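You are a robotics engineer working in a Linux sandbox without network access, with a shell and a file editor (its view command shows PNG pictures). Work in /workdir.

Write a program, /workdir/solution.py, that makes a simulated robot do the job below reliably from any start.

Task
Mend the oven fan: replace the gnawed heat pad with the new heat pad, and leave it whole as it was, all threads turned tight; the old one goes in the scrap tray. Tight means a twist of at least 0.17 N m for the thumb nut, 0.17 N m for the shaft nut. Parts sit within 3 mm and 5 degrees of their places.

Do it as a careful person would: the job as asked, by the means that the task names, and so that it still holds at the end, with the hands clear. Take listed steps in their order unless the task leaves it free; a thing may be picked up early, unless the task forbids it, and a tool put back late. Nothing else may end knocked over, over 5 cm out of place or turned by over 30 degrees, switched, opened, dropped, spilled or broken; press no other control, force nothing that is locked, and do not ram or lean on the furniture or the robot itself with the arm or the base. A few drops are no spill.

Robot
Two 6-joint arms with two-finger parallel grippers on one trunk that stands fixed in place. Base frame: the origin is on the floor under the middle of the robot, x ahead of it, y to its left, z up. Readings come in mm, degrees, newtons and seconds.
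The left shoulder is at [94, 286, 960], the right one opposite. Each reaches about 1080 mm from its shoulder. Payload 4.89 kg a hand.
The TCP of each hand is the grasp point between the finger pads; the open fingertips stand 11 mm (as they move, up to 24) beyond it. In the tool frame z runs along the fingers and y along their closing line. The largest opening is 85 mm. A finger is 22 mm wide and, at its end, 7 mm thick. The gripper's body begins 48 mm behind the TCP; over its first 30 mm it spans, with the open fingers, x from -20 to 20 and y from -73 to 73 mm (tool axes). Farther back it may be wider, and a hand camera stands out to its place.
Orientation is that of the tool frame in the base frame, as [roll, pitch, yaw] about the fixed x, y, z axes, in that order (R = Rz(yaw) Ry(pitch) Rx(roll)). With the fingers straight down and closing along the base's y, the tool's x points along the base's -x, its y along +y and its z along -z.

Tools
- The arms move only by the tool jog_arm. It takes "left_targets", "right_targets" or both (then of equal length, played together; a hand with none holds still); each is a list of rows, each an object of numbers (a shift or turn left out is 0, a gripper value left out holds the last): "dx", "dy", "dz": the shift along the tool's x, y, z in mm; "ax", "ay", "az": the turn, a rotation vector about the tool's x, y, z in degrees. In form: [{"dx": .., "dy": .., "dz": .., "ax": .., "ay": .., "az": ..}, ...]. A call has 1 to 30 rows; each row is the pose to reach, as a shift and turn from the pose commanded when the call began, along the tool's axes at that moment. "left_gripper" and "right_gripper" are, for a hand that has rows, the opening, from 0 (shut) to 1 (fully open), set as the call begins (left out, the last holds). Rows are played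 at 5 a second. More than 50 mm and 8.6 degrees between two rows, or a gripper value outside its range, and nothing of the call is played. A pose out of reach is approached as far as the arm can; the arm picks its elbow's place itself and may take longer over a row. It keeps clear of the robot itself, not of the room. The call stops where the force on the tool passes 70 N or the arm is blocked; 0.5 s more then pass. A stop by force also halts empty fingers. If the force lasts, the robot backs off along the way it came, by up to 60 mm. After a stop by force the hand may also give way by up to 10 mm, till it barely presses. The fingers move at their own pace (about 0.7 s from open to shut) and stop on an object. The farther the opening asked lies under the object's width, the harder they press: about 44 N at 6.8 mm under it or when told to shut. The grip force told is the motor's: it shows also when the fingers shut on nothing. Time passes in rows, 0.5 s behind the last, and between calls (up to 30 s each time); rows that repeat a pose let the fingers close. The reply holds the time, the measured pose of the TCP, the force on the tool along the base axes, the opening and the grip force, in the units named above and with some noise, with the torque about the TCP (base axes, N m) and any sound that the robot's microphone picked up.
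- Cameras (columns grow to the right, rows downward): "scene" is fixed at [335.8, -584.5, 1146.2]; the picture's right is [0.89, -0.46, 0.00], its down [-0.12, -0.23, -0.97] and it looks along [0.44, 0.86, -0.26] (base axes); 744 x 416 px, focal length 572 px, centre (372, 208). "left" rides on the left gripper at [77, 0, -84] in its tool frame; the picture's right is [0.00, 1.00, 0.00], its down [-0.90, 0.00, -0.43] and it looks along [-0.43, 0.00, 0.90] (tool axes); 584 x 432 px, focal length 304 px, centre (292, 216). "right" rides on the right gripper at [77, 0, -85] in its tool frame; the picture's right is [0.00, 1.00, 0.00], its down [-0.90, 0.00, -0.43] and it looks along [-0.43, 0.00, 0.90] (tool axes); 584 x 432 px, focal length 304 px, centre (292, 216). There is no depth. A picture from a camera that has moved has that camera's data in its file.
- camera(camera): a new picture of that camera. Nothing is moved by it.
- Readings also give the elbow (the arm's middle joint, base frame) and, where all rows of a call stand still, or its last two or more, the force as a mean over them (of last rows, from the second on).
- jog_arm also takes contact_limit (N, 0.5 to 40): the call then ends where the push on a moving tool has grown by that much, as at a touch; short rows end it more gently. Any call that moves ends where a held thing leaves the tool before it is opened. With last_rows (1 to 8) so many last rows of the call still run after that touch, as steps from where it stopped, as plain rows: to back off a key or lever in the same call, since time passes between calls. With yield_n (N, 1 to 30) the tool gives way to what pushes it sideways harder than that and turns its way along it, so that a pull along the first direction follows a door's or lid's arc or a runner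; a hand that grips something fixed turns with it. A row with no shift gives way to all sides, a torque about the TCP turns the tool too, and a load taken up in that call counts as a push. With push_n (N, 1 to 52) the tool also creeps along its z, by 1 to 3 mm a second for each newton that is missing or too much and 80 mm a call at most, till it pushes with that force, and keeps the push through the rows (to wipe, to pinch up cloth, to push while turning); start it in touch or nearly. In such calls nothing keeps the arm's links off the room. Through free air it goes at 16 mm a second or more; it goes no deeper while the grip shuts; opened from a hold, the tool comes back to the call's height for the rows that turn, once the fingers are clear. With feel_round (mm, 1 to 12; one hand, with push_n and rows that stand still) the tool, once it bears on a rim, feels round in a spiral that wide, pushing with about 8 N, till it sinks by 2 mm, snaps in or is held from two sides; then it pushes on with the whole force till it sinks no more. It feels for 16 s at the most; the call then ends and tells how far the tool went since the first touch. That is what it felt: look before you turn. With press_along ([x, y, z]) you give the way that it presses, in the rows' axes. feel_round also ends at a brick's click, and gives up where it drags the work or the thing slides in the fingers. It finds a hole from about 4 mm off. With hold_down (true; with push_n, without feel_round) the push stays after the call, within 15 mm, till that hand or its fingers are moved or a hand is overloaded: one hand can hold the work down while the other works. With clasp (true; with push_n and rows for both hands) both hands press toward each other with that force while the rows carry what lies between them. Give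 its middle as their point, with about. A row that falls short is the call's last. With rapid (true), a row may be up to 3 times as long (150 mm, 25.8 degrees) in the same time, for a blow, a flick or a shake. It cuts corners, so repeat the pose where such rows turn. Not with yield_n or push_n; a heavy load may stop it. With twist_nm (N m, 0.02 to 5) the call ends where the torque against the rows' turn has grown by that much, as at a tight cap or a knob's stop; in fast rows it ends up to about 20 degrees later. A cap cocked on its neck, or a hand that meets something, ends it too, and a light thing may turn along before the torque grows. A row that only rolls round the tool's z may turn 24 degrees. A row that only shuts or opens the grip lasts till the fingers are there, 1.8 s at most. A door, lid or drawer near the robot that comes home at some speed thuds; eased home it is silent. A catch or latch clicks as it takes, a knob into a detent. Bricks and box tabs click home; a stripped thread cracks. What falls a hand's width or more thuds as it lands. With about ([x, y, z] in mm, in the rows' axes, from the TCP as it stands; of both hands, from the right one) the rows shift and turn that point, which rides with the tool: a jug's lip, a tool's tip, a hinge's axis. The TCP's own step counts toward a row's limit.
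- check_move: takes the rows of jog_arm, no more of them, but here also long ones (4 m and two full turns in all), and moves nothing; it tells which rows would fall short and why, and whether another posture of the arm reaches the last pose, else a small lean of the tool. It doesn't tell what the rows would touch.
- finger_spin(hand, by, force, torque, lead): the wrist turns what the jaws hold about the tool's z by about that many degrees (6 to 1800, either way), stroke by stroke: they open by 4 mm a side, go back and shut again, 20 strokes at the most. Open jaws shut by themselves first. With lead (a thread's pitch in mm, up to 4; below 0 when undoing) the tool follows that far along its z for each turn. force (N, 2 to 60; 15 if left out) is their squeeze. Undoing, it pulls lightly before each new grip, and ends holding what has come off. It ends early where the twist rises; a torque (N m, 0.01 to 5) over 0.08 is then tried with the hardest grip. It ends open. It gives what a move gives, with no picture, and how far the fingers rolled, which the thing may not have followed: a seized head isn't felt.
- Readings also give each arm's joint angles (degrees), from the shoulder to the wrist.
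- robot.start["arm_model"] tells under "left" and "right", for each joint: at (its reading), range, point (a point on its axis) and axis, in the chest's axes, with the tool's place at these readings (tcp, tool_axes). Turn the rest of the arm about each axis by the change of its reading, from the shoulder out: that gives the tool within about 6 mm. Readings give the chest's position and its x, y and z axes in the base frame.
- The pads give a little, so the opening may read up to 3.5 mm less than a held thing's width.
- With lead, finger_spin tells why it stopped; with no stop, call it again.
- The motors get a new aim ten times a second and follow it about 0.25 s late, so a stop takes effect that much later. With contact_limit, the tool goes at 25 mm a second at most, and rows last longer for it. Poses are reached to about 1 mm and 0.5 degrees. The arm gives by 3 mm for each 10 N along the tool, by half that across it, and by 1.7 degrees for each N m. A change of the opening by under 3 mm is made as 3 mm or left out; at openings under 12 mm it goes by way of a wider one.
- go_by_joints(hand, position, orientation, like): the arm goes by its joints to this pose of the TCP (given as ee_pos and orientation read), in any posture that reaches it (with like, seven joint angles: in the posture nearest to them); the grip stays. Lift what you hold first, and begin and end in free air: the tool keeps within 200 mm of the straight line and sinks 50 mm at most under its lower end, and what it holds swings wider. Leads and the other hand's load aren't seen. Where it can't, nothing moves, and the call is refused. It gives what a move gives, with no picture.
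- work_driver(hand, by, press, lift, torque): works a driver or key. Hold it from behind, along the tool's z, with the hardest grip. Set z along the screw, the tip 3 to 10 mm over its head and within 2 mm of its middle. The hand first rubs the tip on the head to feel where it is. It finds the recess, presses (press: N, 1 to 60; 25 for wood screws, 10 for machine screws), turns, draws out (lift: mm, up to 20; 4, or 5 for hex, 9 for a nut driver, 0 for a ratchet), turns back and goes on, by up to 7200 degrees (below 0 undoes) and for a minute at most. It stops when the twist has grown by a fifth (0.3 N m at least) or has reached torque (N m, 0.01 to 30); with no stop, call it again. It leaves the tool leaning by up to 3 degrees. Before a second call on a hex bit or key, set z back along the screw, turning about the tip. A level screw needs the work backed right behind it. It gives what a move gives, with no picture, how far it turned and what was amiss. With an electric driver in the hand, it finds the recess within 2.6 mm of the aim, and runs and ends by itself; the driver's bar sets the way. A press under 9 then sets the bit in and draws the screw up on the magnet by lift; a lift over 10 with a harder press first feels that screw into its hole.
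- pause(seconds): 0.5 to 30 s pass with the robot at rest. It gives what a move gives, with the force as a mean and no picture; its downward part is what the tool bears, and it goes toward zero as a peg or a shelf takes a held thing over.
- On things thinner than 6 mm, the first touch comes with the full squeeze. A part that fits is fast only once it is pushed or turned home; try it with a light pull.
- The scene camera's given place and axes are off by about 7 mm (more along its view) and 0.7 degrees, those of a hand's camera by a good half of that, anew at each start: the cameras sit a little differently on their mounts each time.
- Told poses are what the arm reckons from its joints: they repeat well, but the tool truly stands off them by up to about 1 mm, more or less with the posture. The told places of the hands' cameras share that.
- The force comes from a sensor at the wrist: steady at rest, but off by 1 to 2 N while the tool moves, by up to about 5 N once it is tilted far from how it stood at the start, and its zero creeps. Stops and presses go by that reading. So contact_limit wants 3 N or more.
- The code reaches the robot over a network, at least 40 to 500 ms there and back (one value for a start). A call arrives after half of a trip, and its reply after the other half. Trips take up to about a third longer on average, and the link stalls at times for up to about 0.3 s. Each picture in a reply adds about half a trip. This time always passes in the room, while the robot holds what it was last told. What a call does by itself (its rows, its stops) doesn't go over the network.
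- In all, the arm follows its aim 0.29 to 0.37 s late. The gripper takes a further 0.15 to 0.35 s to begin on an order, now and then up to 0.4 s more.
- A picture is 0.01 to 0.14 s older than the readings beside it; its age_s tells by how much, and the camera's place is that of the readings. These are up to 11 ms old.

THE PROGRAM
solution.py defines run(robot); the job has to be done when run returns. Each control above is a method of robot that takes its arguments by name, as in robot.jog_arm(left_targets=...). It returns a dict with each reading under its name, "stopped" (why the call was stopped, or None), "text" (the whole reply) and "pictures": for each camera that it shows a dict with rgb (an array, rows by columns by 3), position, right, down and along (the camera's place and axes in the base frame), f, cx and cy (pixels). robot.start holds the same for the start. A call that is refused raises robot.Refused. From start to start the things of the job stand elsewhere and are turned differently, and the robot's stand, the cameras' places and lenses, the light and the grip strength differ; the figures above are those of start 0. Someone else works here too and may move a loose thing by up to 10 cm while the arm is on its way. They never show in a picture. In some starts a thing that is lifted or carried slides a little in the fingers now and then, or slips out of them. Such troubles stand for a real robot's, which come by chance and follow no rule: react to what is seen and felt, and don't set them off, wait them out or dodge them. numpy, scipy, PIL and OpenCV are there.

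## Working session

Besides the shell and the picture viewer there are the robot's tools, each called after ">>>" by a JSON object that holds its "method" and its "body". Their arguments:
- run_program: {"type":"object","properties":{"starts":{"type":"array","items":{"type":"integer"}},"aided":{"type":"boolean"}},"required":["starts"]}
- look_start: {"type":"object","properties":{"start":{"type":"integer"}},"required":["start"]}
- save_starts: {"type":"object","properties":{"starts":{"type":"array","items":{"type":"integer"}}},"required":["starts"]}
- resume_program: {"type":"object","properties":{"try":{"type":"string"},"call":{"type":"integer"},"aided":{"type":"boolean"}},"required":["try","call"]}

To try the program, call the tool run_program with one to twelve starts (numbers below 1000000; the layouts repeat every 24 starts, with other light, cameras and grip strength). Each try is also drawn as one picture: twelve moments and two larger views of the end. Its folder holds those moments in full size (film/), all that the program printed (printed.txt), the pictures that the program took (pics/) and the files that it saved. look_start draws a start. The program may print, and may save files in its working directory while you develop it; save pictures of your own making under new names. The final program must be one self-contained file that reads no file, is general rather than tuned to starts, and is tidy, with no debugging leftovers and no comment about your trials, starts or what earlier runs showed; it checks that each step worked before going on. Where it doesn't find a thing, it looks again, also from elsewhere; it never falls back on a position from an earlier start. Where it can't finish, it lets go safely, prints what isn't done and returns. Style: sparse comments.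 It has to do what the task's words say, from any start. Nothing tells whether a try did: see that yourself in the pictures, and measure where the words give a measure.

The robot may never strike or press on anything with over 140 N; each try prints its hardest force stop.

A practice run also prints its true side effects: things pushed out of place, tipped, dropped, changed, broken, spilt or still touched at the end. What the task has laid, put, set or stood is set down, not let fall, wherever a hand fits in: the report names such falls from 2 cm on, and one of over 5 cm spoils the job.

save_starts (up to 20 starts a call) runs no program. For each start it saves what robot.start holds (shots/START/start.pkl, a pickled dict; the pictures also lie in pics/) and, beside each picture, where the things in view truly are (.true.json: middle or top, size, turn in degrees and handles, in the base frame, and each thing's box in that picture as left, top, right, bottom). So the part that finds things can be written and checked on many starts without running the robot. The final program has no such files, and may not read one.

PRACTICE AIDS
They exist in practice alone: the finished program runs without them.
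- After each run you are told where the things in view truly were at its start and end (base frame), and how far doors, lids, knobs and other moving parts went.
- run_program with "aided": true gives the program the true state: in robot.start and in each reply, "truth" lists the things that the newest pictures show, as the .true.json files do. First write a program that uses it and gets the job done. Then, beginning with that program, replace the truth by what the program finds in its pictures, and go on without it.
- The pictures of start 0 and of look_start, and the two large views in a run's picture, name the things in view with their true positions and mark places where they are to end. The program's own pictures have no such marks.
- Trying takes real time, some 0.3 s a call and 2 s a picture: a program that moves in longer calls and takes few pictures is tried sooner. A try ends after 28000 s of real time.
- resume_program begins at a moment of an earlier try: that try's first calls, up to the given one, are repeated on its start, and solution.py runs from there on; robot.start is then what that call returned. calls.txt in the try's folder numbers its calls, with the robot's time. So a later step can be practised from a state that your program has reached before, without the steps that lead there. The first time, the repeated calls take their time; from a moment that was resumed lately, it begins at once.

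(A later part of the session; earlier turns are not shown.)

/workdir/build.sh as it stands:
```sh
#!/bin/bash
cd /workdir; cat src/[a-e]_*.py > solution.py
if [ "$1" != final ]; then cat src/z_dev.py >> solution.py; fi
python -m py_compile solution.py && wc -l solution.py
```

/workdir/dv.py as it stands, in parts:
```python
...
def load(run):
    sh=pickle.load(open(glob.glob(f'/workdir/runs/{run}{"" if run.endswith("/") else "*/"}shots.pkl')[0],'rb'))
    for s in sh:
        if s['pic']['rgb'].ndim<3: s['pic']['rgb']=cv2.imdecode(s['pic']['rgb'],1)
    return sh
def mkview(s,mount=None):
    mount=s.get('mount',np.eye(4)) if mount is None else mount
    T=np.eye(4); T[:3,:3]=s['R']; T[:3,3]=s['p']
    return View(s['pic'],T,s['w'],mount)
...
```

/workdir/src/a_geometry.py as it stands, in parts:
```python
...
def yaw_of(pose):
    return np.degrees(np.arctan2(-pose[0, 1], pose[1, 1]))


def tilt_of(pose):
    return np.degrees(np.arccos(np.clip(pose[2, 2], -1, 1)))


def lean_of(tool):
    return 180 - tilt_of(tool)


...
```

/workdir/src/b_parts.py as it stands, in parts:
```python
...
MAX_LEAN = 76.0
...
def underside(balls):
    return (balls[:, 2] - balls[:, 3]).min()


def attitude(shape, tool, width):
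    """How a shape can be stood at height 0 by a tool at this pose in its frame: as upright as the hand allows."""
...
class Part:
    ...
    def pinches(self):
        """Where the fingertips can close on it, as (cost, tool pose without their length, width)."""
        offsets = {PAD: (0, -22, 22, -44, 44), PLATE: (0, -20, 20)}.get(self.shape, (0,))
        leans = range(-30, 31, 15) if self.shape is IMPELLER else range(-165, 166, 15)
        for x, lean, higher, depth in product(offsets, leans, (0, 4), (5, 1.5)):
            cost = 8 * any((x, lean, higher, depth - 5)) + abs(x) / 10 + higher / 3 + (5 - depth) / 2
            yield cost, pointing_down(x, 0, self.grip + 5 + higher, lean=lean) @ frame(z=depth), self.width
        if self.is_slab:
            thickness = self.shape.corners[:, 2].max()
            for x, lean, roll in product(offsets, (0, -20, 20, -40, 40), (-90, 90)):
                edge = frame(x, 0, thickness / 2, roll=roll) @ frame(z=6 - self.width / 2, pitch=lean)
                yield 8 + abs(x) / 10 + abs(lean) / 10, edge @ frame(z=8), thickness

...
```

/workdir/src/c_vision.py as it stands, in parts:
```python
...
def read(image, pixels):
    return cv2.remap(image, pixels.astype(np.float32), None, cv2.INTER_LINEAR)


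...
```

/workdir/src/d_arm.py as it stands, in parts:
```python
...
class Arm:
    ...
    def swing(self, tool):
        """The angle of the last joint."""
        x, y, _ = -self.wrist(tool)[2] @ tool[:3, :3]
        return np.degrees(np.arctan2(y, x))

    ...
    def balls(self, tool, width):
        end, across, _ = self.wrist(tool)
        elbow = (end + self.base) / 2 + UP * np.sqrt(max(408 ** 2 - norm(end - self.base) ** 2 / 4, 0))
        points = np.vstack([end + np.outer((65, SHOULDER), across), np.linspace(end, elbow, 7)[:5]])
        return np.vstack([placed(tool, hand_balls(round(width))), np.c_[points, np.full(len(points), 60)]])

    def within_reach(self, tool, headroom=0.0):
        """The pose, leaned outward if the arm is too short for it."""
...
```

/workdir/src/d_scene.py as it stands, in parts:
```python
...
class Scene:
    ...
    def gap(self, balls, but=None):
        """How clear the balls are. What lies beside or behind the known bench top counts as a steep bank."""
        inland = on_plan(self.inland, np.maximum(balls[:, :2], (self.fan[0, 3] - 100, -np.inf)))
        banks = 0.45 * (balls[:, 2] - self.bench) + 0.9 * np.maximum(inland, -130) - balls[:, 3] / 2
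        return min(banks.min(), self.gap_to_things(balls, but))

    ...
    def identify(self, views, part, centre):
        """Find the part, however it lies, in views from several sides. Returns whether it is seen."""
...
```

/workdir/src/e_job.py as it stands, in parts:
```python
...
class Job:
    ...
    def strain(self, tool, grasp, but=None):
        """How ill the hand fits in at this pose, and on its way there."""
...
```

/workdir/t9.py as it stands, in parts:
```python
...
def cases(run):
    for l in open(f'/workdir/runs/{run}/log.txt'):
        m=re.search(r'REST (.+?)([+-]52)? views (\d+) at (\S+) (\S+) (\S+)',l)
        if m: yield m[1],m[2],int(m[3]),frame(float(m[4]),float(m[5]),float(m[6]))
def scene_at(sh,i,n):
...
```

```bash
cd /workdir && cat > t13.py <<'E'
from t9 import *
exec(open('src/e_job.py').read())
class R:
    start=pickle.load(open(glob.glob('/workdir/shots/*/start.pkl')[0],'rb'))
def f(x): return f"<{x[0,3]:.1f} {x[1,3]:.1f} {x[2,3]:.1f} y{yaw_of(x):.0f} t{tilt_of(x):.0f}>"
job=Job(R); arm=job.arm
for run,idx in (('020_start12',43),('020_start18',13),('020_start19',28)):
    sh=load(run+'/')
    for name,off,i,at in cases(run):
        if i!=idx: continue
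        sc=job.scene=scene_at(sh,i,5); job.held=None
        part=[p for p in sc.parts if p.name==name and (off is None or p.offset==float(off))][0]
        sc.identify([mkview(sh[i+k]) for k in (0,2,4)],part,at)
        print(run,name,f(part.pose))
        best={}
        for cost,g in part.grasps:
            tool=part.pose@g.tool; lean=lean_of(tool)
            if lean>=MAX_LEAN: continue
            key=(round(lean_of(g.tool)/5)*5,g.width)
            st=job.strain(arm.within_reach(tool,20),g,part)
            tot=cost+lean/6+st
            if key not in best or tot<best[key][0]:
                best[key]=(tot,cost,lean,st,tilt_of(attitude(part.shape,g.tool,g.width)),underside(arm.balls(tool,g.width))-sc.bench,sc.gap(arm.balls(tool,g.opening),part),arm.swing(tool))
        for k in sorted(best): print('   ',k,np.round(best[k],1))
E
python t13.py
```

```text
020_start12 clamp plate <720.4 268.0 756.0 y85 t180>
    (135, 56) [ 93.6  55.   45.   31.1  59.6  -2.5  53.9 -71.8]
    (150, 56) [82.5 62.2 30.  15.2 75.  -0.5 31.6 98.3]
    (165, 56) [ 77.4  73.4  15.    1.4  90.4   2.   36.5 -86.2]
020_start18 shaft nut <937.0 351.3 751.4 y-135 t87>
    (15, 24) [ 677.8   12.6   72.4  653.2    0.   -56.3  -51.1 -156.7]
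    (30, 24) [ 208.1   12.8   57.4  185.8    0.     1.1  -47.9 -144.5]
    (45, 24) [176.2  16.1  42.4 153.    3.7   2.7 -39.4  41.6]
    (60, 24) [128.9  17.1  27.4 107.2   0.    5.  -25.3  43.9]
    (75, 24) [  91.7   35.1   32.1   51.3   27.6   -2.     4.4 -134.8]
    (90, 24) [  48.1   40.3   15.2    5.3   43.     4.1   13.3 -141.7]
    (105, 24) [  53.7   47.7   17.6    3.1   58.3    3.1   20.4 -143.3]
    (120, 24) [  67.3   58.5   35.6    2.8   73.5   -0.9   22.2 -140.7]
    (135, 24) [114.6  56.3  49.4  50.   63.5  -2.6  20.4  34.9]
    (150, 24) [210.4  68.2  66.8 131.1  78.9  -8.9  25.3 -11.2]
020_start19 thumb nut <810.5 350.9 753.6 y26 t180>
    (105, 24) [167.8  49.4  75.  105.9  58.3 -11.7  19.1  91.8]
    (120, 24) [118.8  58.5  60.   50.2  73.5  -4.8  99.4 146.1]
    (135, 24) [ 98.9  55.   45.   36.4  63.5  -3.3 100.    6. ]
    (150, 24) [ 89.3  64.2  30.   20.1  78.9  -1.3 100.    6.7]
    (165, 24) [ 76.   73.4  15.    0.1  94.3   1.2 100.    6.8]
```

```bash
cd /workdir && python - <<'E'
p='src/b_parts.py'; s=open(p).read()
s=s.replace("product(offsets, leans, (0, 4), (5, 1.5))","product(offsets, leans, (0, 4, -4), (5, 1.5))")
s=s.replace("+ abs(x) / 10 + higher / 3 + (5 - depth) / 2","+ abs(x) / 10 + abs(higher) / 3 + (5 - depth) / 2")
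open(p,'w').write(s)
E
./build.sh && python t13.py
```

```text
1667 solution.py
020_start12 clamp plate <720.4 268.0 756.0 y85 t180>
    (120, 56) [ 71.4  50.2  60.   11.1  50.3   0.   22.2 -59.8]
    (135, 56) [ 65.1  56.4  45.    1.2  59.6   1.5  53.9 -71.8]
    (150, 56) [70.2 63.6 30.   1.6 75.   3.5 31.6 98.3]
    (165, 56) [ 77.   73.   15.    1.4  90.4   2.6  35.6 -86.3]
020_start18 shaft nut <937.0 351.3 751.4 y-135 t87>
    (15, 24) [ 677.8   12.6   72.4  653.2    0.   -56.3  -51.1 -156.7]
    (30, 24) [ 208.1   12.8   57.4  185.8    0.     1.1  -47.9 -144.5]
    (45, 24) [176.2  16.1  42.4 153.    3.7   2.7 -39.4  41.6]
    (60, 24) [128.9  17.1  27.4 107.2   0.    5.  -25.3  43.9]
    (75, 24) [  91.    38.4   32.1   47.3   31.6   -2.2    6.8 -134.9]
    (90, 24) [  48.1   40.3   15.2    5.3   43.     4.1   13.3 -141.7]
    (105, 24) [  53.7   47.7   17.6    3.1   58.3    3.1   20.4 -143.3]
    (120, 24) [  67.3   58.5   35.6    2.8   73.5   -0.9   22.2 -140.7]
    (135, 24) [113.9  56.3  49.4  49.3  63.5  -3.   26.   34.7]
    (150, 24) [210.4  68.2  66.8 131.1  78.9  -8.9  25.3 -11.2]
020_start19 thumb nut <810.5 350.9 753.6 y26 t180>
    (105, 24) [139.1  52.7  75.   73.9  62.2  -7.7  19.1  91.8]
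    (120, 24) [ 88.1  59.9  60.   18.2  73.5  -0.8 100.  146.1]
    (135, 24) [ 74.2  62.3  45.    4.4  75.4   0.7 100.    6. ]
    (150, 24) [ 72.6  67.5  30.    0.1  82.9   2.7 100.    6.7]
    (165, 24) [ 76.   73.4  15.    0.1  94.3   1.2 100.    6.8]
```

>>> {"method": "run_program", "body": {"starts": [48,51,52,55], "aided": true}}

```text
start 48: the program ran to its end; ended at 971 s after 351 calls; force stops 0; side effects: fan pad old is still touched; picture: runs/021_start48/film.png
truly, at the start (base frame, mm): new heat pad middle [715.0, 147.0, 746.0], turned 67.0 degrees; clamp plate middle [818.0, 247.0, 831.0], turned -90.0 degrees; fan impeller middle [818.0, 247.0, 859.0], turned -90.0 degrees; thumb nut middle [818.0, 299.0, 833.0], turned -90.0 degrees; thumb nut middle [818.0, 195.0, 833.0], turned -90.0 degrees; shaft nut middle [818.0, 247.0, 877.0], turned -90.0 degrees; gnawed heat pad middle [818.0, 247.0, 816.0], turned -90.0 degrees; scrap tray top [827.0, -40.0, 744.0], turned -90.0 degrees
truly, at the end (base frame, mm): new heat pad middle [715.0, 147.0, 746.0], turned 67.0 degrees; clamp plate middle [939.0, 277.0, 748.0], turned -90.0 degrees; fan impeller middle [713.0, 382.0, 749.0], turned -90.0 degrees; thumb nut middle [909.0, 148.0, 747.0], turned 128.0 degrees; thumb nut middle [788.0, 103.0, 747.0], turned 78.0 degrees; gnawed heat pad middle [879.0, 535.0, 843.0], turned -30.0 degrees; scrap tray top [827.0, -40.0, 744.0], turned -90.0 degrees; oven fan leaflet middle [1096.0, 307.0, 873.0], turned -80.0 degrees
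Stopped: the scrap tray is not to be seen. Not done: put the gnawed pad in the tray; fit the new pad; fit the clamp plate; fit the thumb nut; fit the thumb nut; fit the impeller; fit the shaft nut.
The hand could not be cleared: the arm was stopped on its way (stopped in row 30 (left hand): the arm was blocked (forearm on something outside); the commanded pose is now the measured one).

start 51: the program ran to its end; ended at 231 s after 106 calls; force stops 0; side effects: none; picture: runs/021_start51/film.png
truly, at the start (base frame, mm): new heat pad middle [769.0, -121.0, 746.0], turned 39.0 degrees; clamp plate middle [894.0, -121.0, 831.0], turned -135.0 degrees; fan impeller middle [894.0, -121.0, 859.0], turned -135.0 degrees; thumb nut middle [858.0, -158.0, 833.0], turned -135.0 degrees; shaft nut middle [894.0, -121.0, 877.0], turned -135.0 degrees; gnawed heat pad middle [894.0, -121.0, 816.0], turned -135.0 degrees; scrap tray top [827.0, -271.0, 744.0], turned -163.0 degrees
truly, at the end (base frame, mm): new heat pad middle [769.0, -121.0, 746.0], turned 39.0 degrees; clamp plate middle [894.0, -121.0, 831.0], turned -135.0 degrees; fan impeller middle [879.0, -436.0, 749.0], turned -165.0 degrees; thumb nut middle [931.0, -84.0, 833.0], turned -135.0 degrees; thumb nut middle [858.0, -158.0, 833.0], turned -135.0 degrees; shaft nut middle [850.0, 14.0, 749.0], turned 26.0 degrees; gnawed heat pad middle [894.0, -121.0, 816.0], turned -135.0 degrees; scrap tray top [827.0, -271.0, 744.0], turned -163.0 degrees; scrap tray middle [827.0, -271.0, 752.0], turned -163.0 degrees
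Stopped: the arm was stopped on its way (out of reach). Not done: take off the thumb nut; take off the thumb nut; take off the clamp plate; put the gnawed pad in the tray; fit the new pad; fit the clamp plate; fit the thumb nut; fit the thumb nut; fit the impeller; fit the shaft nut.

start 52: the program ran to its end; ended at 794 s after 340 calls; force stops 0; side effects: none; picture: runs/021_start52/film.png
truly, at the start (base frame, mm): new heat pad middle [682.0, 175.0, 746.0], turned 84.0 degrees; clamp plate middle [818.0, 347.0, 831.0], turned -90.0 degrees; fan impeller middle [818.0, 347.0, 859.0], turned -90.0 degrees; thumb nut middle [818.0, 399.0, 833.0], turned -90.0 degrees; thumb nut middle [818.0, 295.0, 833.0], turned -90.0 degrees; shaft nut middle [818.0, 347.0, 877.0], turned -90.0 degrees; gnawed heat pad middle [818.0, 347.0, 816.0], turned -90.0 degrees; scrap tray top [855.0, 86.0, 744.0], turned -117.0 degrees
truly, at the end (base frame, mm): new heat pad middle [682.0, 175.0, 746.0], turned 84.0 degrees; clamp plate middle [938.0, 332.0, 748.0], turned -60.0 degrees; fan impeller middle [908.0, 512.0, 749.0], turned -90.0 degrees; thumb nut middle [729.0, 447.0, 747.0], turned -12.0 degrees; thumb nut middle [892.0, 235.0, 747.0], turned 40.0 degrees; shaft nut middle [772.0, 512.0, 749.0], turned 147.0 degrees; gnawed heat pad middle [743.0, 602.0, 746.0], turned -179.0 degrees; scrap tray top [855.0, 86.0, 744.0], turned -117.0 degrees; scrap tray middle [855.0, 86.0, 752.0], turned -117.0 degrees
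Stopped: the scrap tray is not to be seen. Not done: put the gnawed pad in the tray; fit the new pad; fit the clamp plate; fit the thumb nut; fit the thumb nut; fit the impeller; fit the shaft nut.

start 55: the program ran to its end; ended at 671 s after 281 calls; force stops 0; side effects: none; picture: runs/021_start55/film.png
truly, at the start (base frame, mm): new heat pad middle [768.0, 264.0, 746.0], turned -77.0 degrees; clamp plate middle [868.0, 347.0, 831.0], turned -90.0 degrees; fan impeller middle [868.0, 347.0, 859.0], turned -90.0 degrees; thumb nut middle [868.0, 399.0, 833.0], turned -90.0 degrees; thumb nut middle [868.0, 295.0, 833.0], turned -90.0 degrees; shaft nut middle [868.0, 347.0, 877.0], turned -90.0 degrees; gnawed heat pad middle [868.0, 347.0, 816.0], turned -90.0 degrees; scrap tray top [955.0, 92.0, 744.0], turned -96.0 degrees
truly, at the end (base frame, mm): new heat pad middle [768.0, 264.0, 746.0], turned -77.0 degrees; clamp plate middle [779.0, 107.0, 748.0], turned 180.0 degrees; fan impeller middle [778.0, 511.0, 749.0], turned -60.0 degrees; thumb nut middle [959.0, 413.0, 747.0], turned 151.0 degrees; thumb nut middle [959.0, 294.0, 747.0], turned 128.0 degrees; shaft nut middle [914.0, 511.0, 749.0], turned 55.0 degrees; gnawed heat pad middle [869.0, 347.0, 816.0], turned -90.0 degrees
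Stopped: the gnawed pad could not be picked up. Not done: put the gnawed pad in the tray; fit the new pad; fit the clamp plate; fit the thumb nut; fit the thumb nut; fit the impeller; fit the shaft nut.
```

```bash
cd /workdir && cut -c1-230 runs/021_start48/log.txt
```

```text
    0.0 #0    survey
   39.3 #21     calibrate (view1 view2 view3 view4 view5 view6 view7 view8) <814.5 247.9 853.2 y-0.3 t0.0> -> None fan <817.8 246.8 740.9 y90.0 t0.0> blades -90.03 mount [-1.35 -1.    3.99 -0.47  0.08 -0.14]
   52.4 #27     identify (view10 view11 view12) scrap tray <817.8 246.8 740.9 y90.0 t0.0> -> True <825.0 -41.7 740.9 y89.7 t0.0> 1.07 T[827.0, -40.0, 752.0] y-90.0 t0 z[740.0, 765.0]
   52.4 #27     identify (view10 view11 view12) new pad <817.8 246.8 740.9 y90.0 t0.0> -> True <714.3 146.4 740.9 y67.5 t0.0> 1.22 T[715.0, 147.0, 746.0] y67.0 t0 z[740.0, 753.0]
   52.4 #27   remove shaft nut
   52.4 #27     unscrew shaft nut
  140.9 #53       lifts_freely -> False 
  156.2 #59       lifts_freely -> False 
  170.2 #64       lifts_freely -> True 
  170.2 #65       take shaft nut <817.4 246.2 876.4 y147.3 t0.0> 24 -> None [ -0.47   1.01 -29.88   0.1    0.3   -0.  ] w24.8 T[818.0, 247.0, 885.0] y150.0 t0 z[876.0, 895.0]
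  170.2 #65     park shaft nut
  170.2 #65       choose_spot shaft nut -> <817.8 426.8 740.4 y147.3 t0.0> 
  170.2 #65       set_down <817.8 426.8 740.4 y147.3 t0.0>
  170.2 #65         carry 161 high 12 rows, swing 150 137
  176.1 #67         check_hold -> False [ -0.47   1.01 -29.88   0.1    0.3   -0.  ] <818.0 426.5 777.4 y146.9 t0.2> T[819.0, 427.0, 786.0] y149.0 t0 z[777.0, 796.0]
  181.1 #69         release
  184.7 #72         locate view15 shaft nut -> True <818.3 426.6 740.9 y147.4 t0.0> 0.95 T[819.0, 427.0, 749.0] y150.0 t0 z[740.0, 759.0]
  184.7 #72   remove impeller
  184.7 #72     pick impeller None
  184.7 #72       choose_grasp impeller None () -> <0.0 -0.0 30.0 y0.0 t180.0> w27/42 
  191.4 #74       locate view16 impeller -> True <817.9 246.9 850.9 y0.0 t0.0> 1.08 T[818.0, 247.0, 859.0] y-90.0 t0 z[850.0, 868.0]
  195.9 #76       locate view17 impeller -> True <818.0 247.1 850.9 y0.1 t0.0> 1.00 T[818.0, 247.0, 859.0] y-90.0 t0 z[850.0, 868.0]
  199.9 #78       locate view18 impeller -> True <817.7 246.8 850.9 y0.0 t0.0> 0.99 T[818.0, 247.0, 859.0] y-90.0 t0 z[850.0, 868.0]
  202.7 #80       take impeller <817.7 246.9 850.9 y-0.0 t0.0> 27 -> None [  0.09  -0.26 -29.53   0.3   -0.1    0.09] w26.8 T[818.0, 247.0, 859.0] y-90.0 t0 z[850.0, 868.0]
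  205.8 #81     park impeller
  205.8 #81       choose_spot impeller -> <712.8 381.8 740.9 y-0.0 t0.0> 
  205.8 #81       set_down <712.8 381.8 740.9 y-0.0 t0.0>
  205.8 #81         carry 160 high 14 rows, swing 3 -9
  209.8 #83         check_hold -> False [  0.09  -0.26 -29.53   0.3   -0.1    0.09] <712.3 382.0 779.5 y-0.0 t0.2> T[713.0, 382.0, 788.0] y-90.0 t0 z[778.0, 797.0]
  215.7 #85         release
  219.3 #88         locate view21 impeller -> True <712.6 381.4 740.9 y0.0 t0.0> 1.08 T[713.0, 382.0, 749.0] y-90.0 t0 z[740.0, 758.0]
  219.3 #88     measure_studs
  233.5 #94   measure_studs -> None fan <817.8 246.8 740.9 y90.0 t0.0> blades -90.02
  233.5 #94   remove thumb nut+52
  233.5 #94     unscrew thumb nut+52
  317.9 #121      lifts_freely -> False 
  333.2 #127      lifts_freely -> False 
  347.0 #132      lifts_freely -> True 
  347.0 #133      take thumb nut+52 <817.5 298.3 835.2 y151.0 t0.0> 24 -> None [ -0.09   0.75 -27.37   0.     0.1   -0.  ] w24.8 T[818.0, 299.0, 842.0] y158.0 t0 z[835.0, 849.0] T[818.0, 195.0, 833.0] y-90.0 t0 z[826.0, 840.0]
  347.0 #133    park thumb nut+52
  347.0 #133      choose_spot thumb nut+52 -> <907.7 148.8 740.9 y121.0 t0.0> 
  347.0 #133      set_down <907.7 148.8 740.9 y121.0 t0.0>
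  347.0 #133        carry 153 high 14 rows, swing 150 130
  353.1 #135        check_hold -> False [ -0.09   0.75 -27.37   0.     0.1   -0.  ] <907.8 149.2 778.9 y121.0 t0.2> T[908.0, 149.0, 786.0] y128.0 t0 z[779.0, 793.0] T[818.0, 195.0, 833.0] y-90.0 t0 z[826.0, 840.0]
  358.5 #137        release
  361.9 #140        locate view27 thumb nut+52 -> True <908.5 147.9 740.9 y121.0 t0.0> 0.98 T[909.0, 148.0, 747.0] y128.0 t0 z[740.0, 754.0] T[818.0, 195.0, 833.0] y-90.0 t0 z[826.0, 840.0]
  361.9 #140  remove thumb nut-52
  361.9 #140    unscrew thumb nut-52
  449.1 #167      lifts_freely -> False 
  464.7 #173      lifts_freely -> False 
  479.0 #178      lifts_freely -> True 
  479.0 #179      take thumb nut-52 <817.5 194.4 834.3 y143.1 t0.0> 24 -> None [ -1.03   0.62 -27.57   0.2    0.4   -0.  ] w24.8 T[909.0, 148.0, 747.0] y128.0 t0 z[740.0, 754.0] T[818.0, 194.0, 841.0] y138.0 t0 z[834.0, 848.0]
  479.0 #179    park thumb nut-52
  479.0 #179      choose_spot thumb nut-52 -> <787.8 104.8 740.9 y83.1 t0.0> 
  479.0 #179      set_down <787.8 104.8 740.9 y83.1 t0.0>
  479.0 #179        carry 112 high 19 rows, swing 150 97
  484.9 #181        check_hold -> False [ -1.03   0.62 -27.57   0.2    0.4   -0.  ] <787.7 103.9 777.8 y83.1 t0.3> T[909.0, 148.0, 747.0] y128.0 t0 z[740.0, 754.0] T[788.0, 103.0, 785.0] y78.0 t0 z[778.0, 792.0]
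  490.1 #183        release
  493.7 #186        locate view30 thumb nut-52 -> True <787.6 102.6 740.9 y83.2 t0.0> 1.00 T[909.0, 148.0, 747.0] y128.0 t0 z[740.0, 754.0] T[788.0, 103.0, 747.0] y78.0 t0 z[740.0, 754.0]
  493.7 #186  remove clamp plate
  493.7 #186    pick clamp plate None
  493.7 #186      choose_grasp clamp plate None () -> <-0.0 -0.0 24.3 y180.0 t180.0> w56/76 
  502.9 #189      locate view31 clamp plate -> True <817.7 247.3 823.9 y89.8 t0.0> 1.00 T[818.0, 247.0, 831.0] y-90.0 t0 z[823.0, 839.0]
  508.0 #191      locate view32 clamp plate -> True <817.7 247.3 823.9 y90.0 t0.0> 0.98 T[818.0, 247.0, 831.0] y-90.0 t0 z[823.0, 839.0]
  512.5 #193      locate view33 clamp plate -> True <817.6 246.9 823.9 y90.0 t0.0> 0.97 alt 0.65/t0 T[818.0, 247.0, 831.0] y-90.0 t0 z[823.0, 839.0]
  515.9 #195      take clamp plate <817.5 246.9 823.9 y90.0 t0.0> 56 -> None [  0.49  -0.54 -23.93   0.31   0.   179.91] w56.0 T[818.0, 247.0, 831.0] y-90.0 t0 z[823.0, 839.0]
  520.2 #196    park clamp plate
  520.2 #196      choose_spot clamp plate -> <937.8 276.8 740.9 y90.0 t0.0> 
  520.2 #196      set_down <937.8 276.8 740.9 y90.0 t0.0>
  520.2 #196        carry 156 high 10 rows, swing -87 -89
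  523.6 #198        check_hold -> False [  0.49  -0.54 -23.93   0.31   0.   179.91] <937.4 276.8 778.8 y90.0 t0.0> T[938.0, 277.0, 786.0] y-90.0 t0 z[778.0, 794.0]
  528.9 #200        release
  532.3 #203        locate view36 clamp plate -> True <938.6 277.0 740.9 y89.9 t0.0> 0.88 T[939.0, 277.0, 748.0] y-90.0 t0 z[740.0, 756.0]
  532.3 #203  scrap gnawed pad
  532.3 #203    pick gnawed pad None
  532.3 #203      choose_grasp gnawed pad None () -> <-0.0 -0.0 23.3 y180.0 t180.0> w54/74 
  537.1 #205      locate view37 gnawed pad -> True <817.6 247.3 810.9 y90.0 t0.0> 1.02 T[818.0, 247.0, 816.0] y-90.0 t0 z[810.0, 823.0]
  542.2 #207      locate view38 gnawed pad -> True <835.6 242.7 740.9 y89.9 t0.0> 1.15 alt 0.99/t0 T[818.0, 247.0, 816.0] y-90.0 t0 z[810.0, 823.0]
  547.0 #210      locate view39 gnawed pad -> True <817.8 247.0 810.9 y90.0 t0.0> 1.04 alt 1.02/t0 T[818.0, 247.0, 816.0] y-90.0 t0 z[810.0, 823.0]
  547.0 #210      search gnawed pad
  562.7 #216        identify (view40 view41 view42) gnawed pad <817.8 247.0 810.9 y90.0 t0.0> -> True <818.0 247.0 810.9 y90.0 t0.0> 1.00 T[818.0, 247.0, 816.0] y-90.0 t0 z[810.0, 823.0]
  584.3 #224        identify (view43 view44 view45 view46) gnawed pad <818.0 247.0 810.9 y90.0 t0.0> -> True <817.8 246.8 810.9 y90.0 t0.0> 0.98 T[818.0, 247.0, 816.0] y-90.0 t0 z[810.0, 823.0]
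  584.3 #224      choose_grasp gnawed pad None (<817.8 246.8 834.1 y-90.0 t180.0>) -> <-0.0 0.0 23.3 y-0.0 t180.0> w54/74 
  598.7 #227      locate view47 gnawed pad -> True <817.6 246.4 810.9 y89.9 t0.0> 0.96 T[818.0, 247.0, 816.0] y-90.0 t0 z[810.0, 823.0]
  604.0 #229      locate view48 gnawed pad -> True <833.7 252.5 740.9 y90.0 t0.0> 0.99 alt 0.95/t0 T[818.0, 247.0, 816.0] y-90.0 t0 z[810.0, 823.0]
  608.7 #232      locate view49 gnawed pad -> True <829.0 308.6 740.9 y90.0 t0.0> 1.07 alt 1.00/t0 T[818.0, 247.0, 816.0] y-90.0 t0 z[810.0, 823.0]
  608.7 #232      choose_grasp gnawed pad None (<817.8 246.8 834.1 y-90.0 t180.0>) -> <44.0 0.0 27.3 y180.0 t180.0> w54/74 
  619.1 #235      locate view50 gnawed pad -> True <829.7 175.7 740.9 y90.3 t0.0> 1.02 alt 0.99/t0 T[818.0, 247.0, 816.0] y-90.0 t0 z[810.0, 823.0]
  623.3 #238      locate view51 gnawed pad -> True <829.7 175.6 740.9 y90.4 t0.0> 1.02 alt 0.99/t0 T[818.0, 247.0, 816.0] y-90.0 t0 z[810.0, 823.0]
  623.3 #238      choose_grasp gnawed pad None (<817.8 246.8 834.1 y-90.0 t180.0>) -> <-44.0 0.0 23.3 y-0.0 t180.0> w54/74 
  633.6 #241      locate view52 gnawed pad -> True <817.8 246.5 810.9 y90.1 t0.0> 1.03 T[818.0, 247.0, 816.0] y-90.0 t0 z[810.0, 823.0]
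  637.8 #244      locate view53 gnawed pad -> True <817.7 246.4 810.9 y90.1 t0.0> 1.01 T[818.0, 247.0, 816.0] y-90.0 t0 z[810.0, 823.0]
  637.8 #244      choose_grasp gnawed pad None (<817.8 246.8 834.1 y-90.0 t180.0>) -> <0.0 0.0 23.3 y-0.0 t180.0> w54/74 
  641.8 #246      locate view54 gnawed pad -> True <817.7 246.5 810.9 y90.0 t0.0> 0.97 T[818.0, 247.0, 816.0] y-90.0 t0 z[810.0, 823.0]
  647.0 #248      locate view55 gnawed pad -> True <833.4 252.1 740.9 y90.0 t0.0> 0.97 alt 0.93/t0 T[818.0, 247.0, 816.0] y-90.0 t0 z[810.0, 823.0]
  651.5 #251      locate view56 gnawed pad -> True <817.8 246.4 810.9 y90.0 t0.0> 0.98 T[818.0, 247.0, 816.0] y-90.0 t0 z[810.0, 823.0]
  651.5 #251      search gnawed pad
  674.5 #258        identify (view57 view58 view59) gnawed pad <817.8 246.4 810.9 y90.0 t0.0> -> True <817.9 246.9 810.9 y90.0 t0.0> 0.98 T[818.0, 247.0, 816.0] y-90.0 t0 z[810.0, 823.0]
  694.9 #266        identify (view60 view61 view62 view63) gnawed pad <817.9 246.9 810.9 y90.0 t0.0> -> True <817.8 246.8 810.9 y90.0 t0.0> 0.96 T[818.0, 247.0, 816.0] y-90.0 t0 z[810.0, 823.0]
  694.9 #266      choose_grasp gnawed pad None (<817.8 246.8 834.1 y-90.0 t180.0> <817.7 246.4 834.1 y90.1 t180.0>) -> <-44.0 0.0 23.3 y180.0 t180.0> w54/74 
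  703.8 #268      locate view64 gnawed pad -> True <817.6 247.2 810.9 y90.0 t0.0> 0.99 T[818.0, 247.0, 816.0] y-90.0 t0 z[810.0, 823.0]
  708.9 #270      locate view65 gnawed pad -> True <835.0 255.3 740.9 y90.0 t0.0> 1.10 alt 0.94/t0 T[818.0, 247.0, 816.0] y-90.0 t0 z[810.0, 823.0]
  713.4 #273      locate view66 gnawed pad -> True <817.6 247.2 810.9 y90.0 t0.0> 1.00 alt 0.93/t0 T[818.0, 247.0, 816.0] y-90.0 t0 z[810.0, 823.0]
  713.4 #273      search gnawed pad
  728.9 #279        identify (view67 view68 view69) gnawed pad <817.6 247.2 810.9 y90.0 t0.0> -> True <817.8 246.9 810.9 y90.0 t0.0> 0.99 T[818.0, 247.0, 816.0] y-90.0 t0 z[810.0, 823.0]
  749.5 #287        identify (view70 view71 view72 view73) gnawed pad <817.8 246.9 810.9 y90.0 t0.0> -> True <817.7 246.8 810.9 y90.0 t0.0> 0.96 T[818.0, 247.0, 816.0] y-90.0 t0 z[810.0, 823.0]
  749.5 #287      choose_grasp gnawed pad None (<817.8 246.8 834.1 y-90.0 t180.0> <817.7 246.4 834.1 y90.1 t180.0> <817.8 202.8 834.1 y-90.0 t180.0>) -> <44.0 0.0 23.3 y0.0 t180.0> w54/74 
  764.2 #290      locate view74 gnawed pad -> True <817.8 246.6 810.9 y90.0 t0.0> 1.00 T[818.0, 247.0, 816.0] y-90.0 t0 z[810.0, 823.0]
  769.4 #292      locate view75 gnawed pad -> True <817.4 246.4 810.9 y90.0 t0.0> 0.98 T[818.0, 247.0, 816.0] y-90.0 t0 z[810.0, 823.0]
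  774.0 #294      locate view76 gnawed pad -> True <817.5 246.1 810.9 y90.1 t0.0> 0.91 T[818.0, 247.0, 816.0] y-90.0 t0 z[810.0, 823.0]
  777.6 #296      take gnawed pad <817.1 245.9 810.9 y90.6 t0.0> 54 -> None [-45.01  -0.06 -23.33  -0.     0.     0.84] w54.0 T[818.0, 247.0, 817.0] y-90.0 t0 z[810.0, 823.0]
  782.3 #297    lay_in_tray gnawed pad
  782.3 #297      carry 157 high 15 rows, swing 90 109
  786.7 #299      locate view78 scrap tray -> False <825.0 -41.7 740.9 y89.7 t0.0> 0.00 T[827.0, -40.0, 752.0] y-90.0 t0 z[740.0, 765.0]
  786.7 #299      search scrap tray
  786.7 #299        carry 203 high 39 rows, swing 109 -123
  798.3 #302        carry 207 high 24 rows, swing -123 0
  805.5 #304        carry 207 high 24 rows, swing 0 123
  812.3 #306        identify (view79 view80 view81) scrap tray <825.0 -41.7 740.9 y89.7 t0.0> -> False <825.0 -41.7 740.9 y89.7 t0.0> 0.05 T[827.0, -40.0, 752.0] y-90.0 t0 z[740.0, 765.0]
  812.3 #306        carry 207 high 48 rows, swing 123 -124
  826.8 #309        carry 207 high 24 rows, swing -124 0
  833.5 #311        carry 207 high 24 rows, swing 0 124
  840.2 #313        identify (view82 view83 view84) scrap tray <817.8 246.8 740.9 y-2.9 t180.0> -> True <824.9 -41.2 740.9 y89.2 t0.0> 0.90 T[827.0, -40.0, 752.0] y-90.0 t0 z[740.0, 765.0]
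  840.2 #313        carry 207 high 14 rows, swing 124 138
  846.6 #315        carry 142 high 20 rows, swing 138 48
  852.5 #317        carry 107 high 20 rows, swing 48 -48
  858.4 #319        carry 107 high 20 rows, swing -48 -138
  864.3 #321        identify (view85 view86 view87 view88) scrap tray <824.9 -41.2 740.9 y89.2 t0.0> -> False <824.9 -41.2 740.9 y89.2 t0.0> 0.05 T[827.0, -40.0, 752.0] y-90.0 t0 z[740.0, 765.0]
  864.3 #321        carry 207 high 10 rows, swing -138 -124
  869.8 #323        carry 207 high 24 rows, swing -124 0
  876.7 #325        carry 207 high 24 rows, swing 0 124
  883.6 #327        identify (view89 view90 view91) scrap tray <758.1 59.6 740.9 y-2.9 t180.0> -> True <825.0 -44.3 740.9 y89.7 t0.0> 0.98 T[827.0, -40.0, 752.0] y-90.0 t0 z[740.0, 765.0]
  883.6 #327        carry 207 high 9 rows, swing 124 138
  889.0 #329        carry 132 high 20 rows, swing 138 48
  894.9 #331        carry 107 high 20 rows, swing 48 -48
  900.9 #333        carry 107 high 20 rows, swing -48 -138
  906.8 #335        identify (view92 view93 view94 view95) scrap tray <825.0 -44.3 740.9 y89.7 t0.0> -> False <825.0 -44.3 740.9 y89.7 t0.0> 0.05 T[827.0, -40.0, 752.0] y-90.0 t0 z[740.0, 765.0]
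  906.8 #335        carry 207 high 23 rows, swing -138 -124
  915.1 #337        carry 207 high 24 rows, swing -124 0
  922.0 #339        carry 207 high 24 rows, swing 0 124
  928.9 #341        identify (view96 view97 view98) scrap tray <777.6 439.1 740.9 y-2.9 t180.0> -> False <825.0 -44.3 740.9 y89.7 t0.0> 0.05 
  928.9 #341        carry 207 high 56 rows, swing 124 -123
  946.1 #345        carry 207 high 24 rows, swing -123 0
  953.0 #347        carry 215 high 24 rows, swing 0 123
  959.7 #349        identify (view99 view100 view101) scrap tray <750.9 -80.2 740.9 y-2.9 t180.0> -> False <825.0 -44.3 740.9 y89.7 t0.0> 0.05 T[827.0, -40.0, 752.0] y-90.0 t0 z[740.0, 765.0]
  959.7 #349      search RAISED Unfinished('the scrap tray is not to be seen')
  959.7 #349    lay_in_tray RAISED Unfinished('the scrap tray is not to be seen')
  959.7 #349  scrap RAISED Unfinished('the scrap tray is not to be seen')
  959.7 #349  withdraw
  959.7 #349    park gnawed pad
  959.7 #349      choose_spot gnawed pad -> <892.8 576.8 740.9 y153.8 t0.0> 
  959.7 #349      set_down <892.8 576.8 740.9 y153.8 t0.0>
  959.7 #349        carry 214 high 32 rows, swing 123 131
  969.5 #350           >> the left forearm leant on something, up to 27 N | stopped in row 30 (left hand): the arm was blocked (forearm on something outside); the commanded pos [846.9, 553.9, 819.2] [-0.3, 0.0, -0.3] [0.01, -0.03,
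  971.0 #351           >> the left forearm leant on something, up to 16 N [846.9, 553.6, 848.6] [-0.7, -0.5, -0.8] [0.1, -0.06, -0.03] 54.0
  971.0 #351      set_down RAISED Unfinished('the arm was stopped on its way (stopped in row 30 (left hand): the arm was blocked (forearm on something outside); the commanded pose is now the measured one)')
  971.0 #351    park RAISED Unfinished('the arm was stopped on its way (stopped in row 30 (left hand): the arm was blocked (forearm on something outside); the commanded pose is now the measured one)')
  971.0 #351  withdraw RAISED Unfinished('the arm was stopped on its way (stopped in row 30 (left hand): the arm was blocked (forearm on something outside); the commanded pose is now the measured one)')
  971.0 #351  cpu 103
```

```bash
cd /workdir && cut -c1-230 runs/021_start51/log.txt; tail -5 runs/021_start51/moves.txt | cut -c1-600
```

```text
    0.0 #0    survey
   31.9 #21     calibrate (view1 view2 view3 view4 view5 view6 view7 view8) <897.3 -120.5 852.3 y0.1 t0.0> -> None fan <895.8 -121.0 741.2 y45.0 t0.0> blades -44.88 mount [-0.65  0.9   0.1   0.56  0.08  0.02]
   42.7 #27     identify (view10 view11 view12) scrap tray <895.8 -121.0 741.2 y45.0 t0.0> -> True <827.3 -269.8 741.2 y16.7 t0.0> 0.91 T[827.0, -271.0, 752.0] y-163.0 t0 z[740.0, 765.0]
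   42.7 #27     identify (view10 view11 view12) new pad <895.8 -121.0 741.2 y45.0 t0.0> -> True <769.9 -121.6 741.2 y39.2 t0.0> 1.19 alt 0.73/t0 T[769.0, -121.0, 746.0] y39.0 t0 z[740.0, 753.0]
   42.7 #27   remove shaft nut
   42.7 #27     unscrew shaft nut
  123.8 #53       lifts_freely -> False 
  136.9 #59       lifts_freely -> False 
  150.7 #65       lifts_freely -> False 
  162.9 #70       lifts_freely -> True 
  162.9 #71       take shaft nut <895.8 -121.1 877.7 y161.0 t0.0> 24 -> None [ -0.09   0.01 -29.89  -0.2    0.1    0.  ] w24.7 T[895.0, -121.0, 886.0] y26.0 t0 z[877.0, 896.0]
  162.9 #71     park shaft nut
  162.9 #71       choose_spot shaft nut -> <850.8 14.0 740.7 y161.0 t0.0> 
  162.9 #71       set_down <850.8 14.0 740.7 y161.0 t0.0>
  162.9 #71         carry 161 high 12 rows, swing 150 141
  166.8 #73         check_hold -> False [ -0.09   0.01 -29.89  -0.2    0.1    0.  ] <851.6 14.2 778.2 y161.0 t0.0> T[851.0, 14.0, 787.0] y26.0 t0 z[777.0, 797.0]
  170.8 #75         release
  173.6 #78         locate view15 shaft nut -> True <851.4 14.3 740.7 y161.0 t0.0> 0.90 T[850.0, 14.0, 749.0] y26.0 t0 z[740.0, 759.0]
  173.6 #78   remove impeller
  173.6 #78     pick impeller None
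  173.6 #78       choose_grasp impeller None () -> <0.0 0.0 30.0 y15.0 t180.0> w27/42 
  179.4 #80       locate view16 impeller -> True <895.8 -120.8 851.2 y0.1 t0.0> 0.95 T[894.0, -121.0, 859.0] y-135.0 t0 z[850.0, 868.0]
  183.0 #82       locate view17 impeller -> True <896.1 -121.0 851.2 y0.1 t0.0> 0.83 T[894.0, -121.0, 859.0] y-135.0 t0 z[850.0, 868.0]
  186.2 #84       locate view18 impeller -> True <896.2 -120.8 851.2 y0.2 t0.0> 0.81 T[894.0, -121.0, 859.0] y-135.0 t0 z[850.0, 868.0]
  188.0 #86       take impeller <896.3 -121.2 851.2 y0.1 t0.0> 27 -> None [  0.36  -0.69 -29.95   0.1    0.01 -15.11] w25.8 T[895.0, -121.0, 859.0] y-135.0 t0 z[850.0, 868.0]
  190.4 #87     park impeller
  190.4 #87       choose_spot impeller -> <880.8 -436.0 741.2 y-29.9 t0.0> 
  190.4 #87       set_down <880.8 -436.0 741.2 y-29.9 t0.0>
  190.4 #87         carry 160 high 17 rows, swing 4 -4
  194.9 #89         check_hold -> True [  0.21  -0.01 -29.68  -0.06   0.12 -15.24] <880.1 -434.6 778.6 y-30.0 t0.2> T[878.0, -434.0, 786.0] y-165.0 t0 z[777.0, 796.0]
  199.5 #91         release
  202.4 #94         locate view21 impeller -> True <880.4 -436.1 741.2 y-30.4 t0.0> 1.02 T[879.0, -436.0, 749.0] y-165.0 t0 z[740.0, 758.0]
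  202.4 #94     measure_studs
  214.0 #100  measure_studs -> None fan <895.8 -121.0 741.2 y45.1 t0.0> blades -44.98
  214.0 #100  remove thumb nut+52
  214.0 #100    unscrew thumb nut+52
  221.8 #102         >> right hand out of reach, approached as far as the arm can: row 4 (row 4: joint 3 at its end (1 is at the shoulder); short by 2.0 mm and 5.0 degrees) [931.0, -84.9, 880.8] [0.5, 0.2, 0.5] [-0.04, 0.07, 0.0] 
  223.1 #103    unscrew RAISED Unfinished('the arm was stopped on its way (out of reach)')
  223.1 #103  remove RAISED Unfinished('the arm was stopped on its way (out of reach)')
  223.1 #103  withdraw
  230.8 #106  cpu 22
  221.8 #102 jog_arm n=4 [ 2.72 -0.44 31.74  8.59  0.27 15.07] {'right_gripper': 0.4} [931.0, -84.9, 880.8] [174.8, -0.4, 96.9] [0.5, 0.2, 0.5] [-0.04, 0.07, 0.0] 34.6 right hand out of reach, approached as far as the arm can: row 4 (row 4: joint 3 at its end (1 is at the shoulder); short by 2.0 mm and 5.0 degrees)
  223.1 #103 jog_arm n=2 [  0.21   2.72 -29.88  -3.98   0.41   0.01] {} [931.1, -84.9, 909.9] [171.0, -1.1, 96.9] [0.6, -1.6, 0.1] [0.23, 0.09, 0.02] 34.6 
  224.9 #104 jog_arm n=1 [0. 0. 0. 0. 0. 0.] {'right_gripper': 0.5011764705882353} [931.1, -84.9, 910.0] [171.0, -1.1, 96.9] [0.5, -1.8, 0.0] [0.24, 0.07, 0.03] 42.6 
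  226.2 #105 jog_arm n=3 [  0.   0. -40.   0.   0.  -0.] {} [925.0, -86.1, 949.9] [171.0, -1.1, 96.9] [1.1, 0.1, -0.3] [-0.01, 0.13, 0.0] 42.6 
  230.8 #106 jog_arm n=15 [ -44.05 -218.29 -107.78    7.75    6.68  -93.96] {'right_gripper': 1.0} [699.5, -158.6, 1020.4] [179.9, -0.1, -169.1] [0.7, 0.1, -0.2] [-0.01, 0.11, 0.0] 85.1 
```

View /workdir/runs/021_start48/film.png

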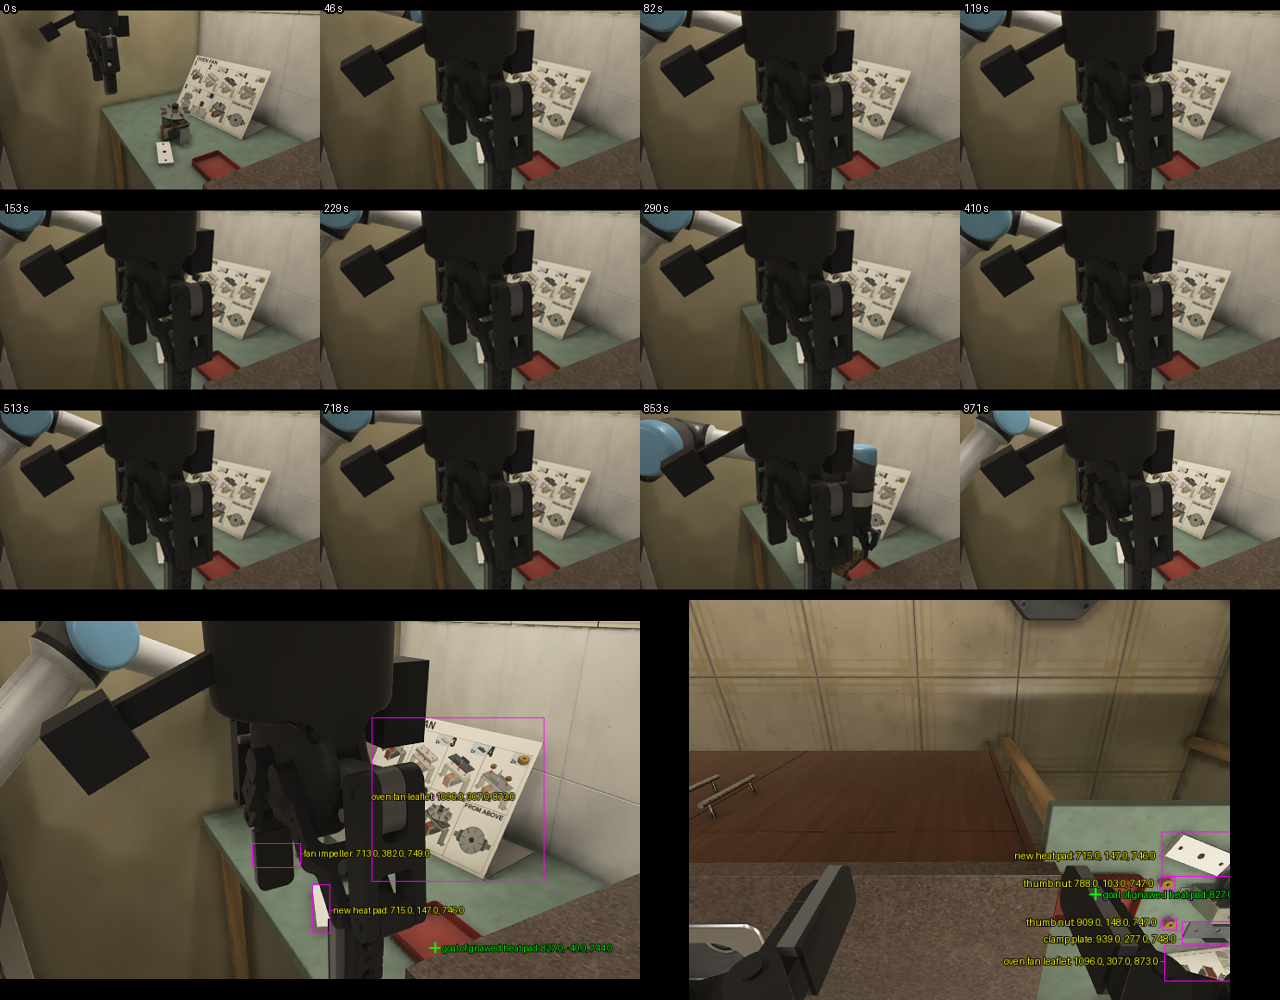

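```bash
cd /workdir && cat sm.py && python sm.py 021_start48 3 1 38 49 78 80 85 86 && tail -3 runs/021_start48/moves.txt | cut -c1-500
```

```text
from dv import *
# sm.py run cols scale idx... : saved views with the believed poses drawn in
sh=load(sys.argv[1]); cols=int(sys.argv[2]); sc=float(sys.argv[3]); idx=[]
for a in sys.argv[4:]:
    idx+=list(range(len(sh)))[slice(*[int(x) if x else None for x in a.split(':')])] if ':' in a else [int(a)]
SH=[SHAFT_NUT,IMPELLER,THUMB_NUT,THUMB_NUT,PLATE,PAD,PAD,TRAY]; ims=[]
for i in idx or range(len(sh)):
    s=sh[i]; v=mkview(s); it=[]
    if os.environ.get('O') and s.get('held') is not None: it=[(SH[s['held']],v.tool@s['hold'])]
    ims.append(draw(v,it,sc,mask=False,text=f"{i} {s['tag']}"))
sheet(ims,cols)
  959.7 #348 jog_arm n=24 [ -89.93  -52.03   -9.81    4.21   -2.22 -119.92] {} [754.4, -140.0, 981.0] [-176.5, -2.1, -87.2] [-0.1, -0.6, -0.4] [0.09, 0.0, 0.01] 54.0 
  969.5 #350 jog_arm n=30 [-713.32 -123.72  149.48   -1.93   -3.58  -58.12] {} [846.9, 553.9, 819.2] [179.9, -0.3, -30.3] [-0.3, 0.0, -0.3] [0.01, -0.03, -0.02] 54.0 the left forearm leant on something, up to 27 N | stopped in row 30 (left hand): the arm was blocked (forearm on something outside); the commanded pose is now the measured one
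  971.0 #351 jog_arm n=2 [  0.16   0.05 -30.    -0.     0.    -0.  ] {} [846.9, 553.6, 848.6] [179.8, -0.2, -30.4] [-0.7, -0.5, -0.8] [0.1, -0.06, -0.03] 54.0 the left forearm leant on something, up to 16 N
```

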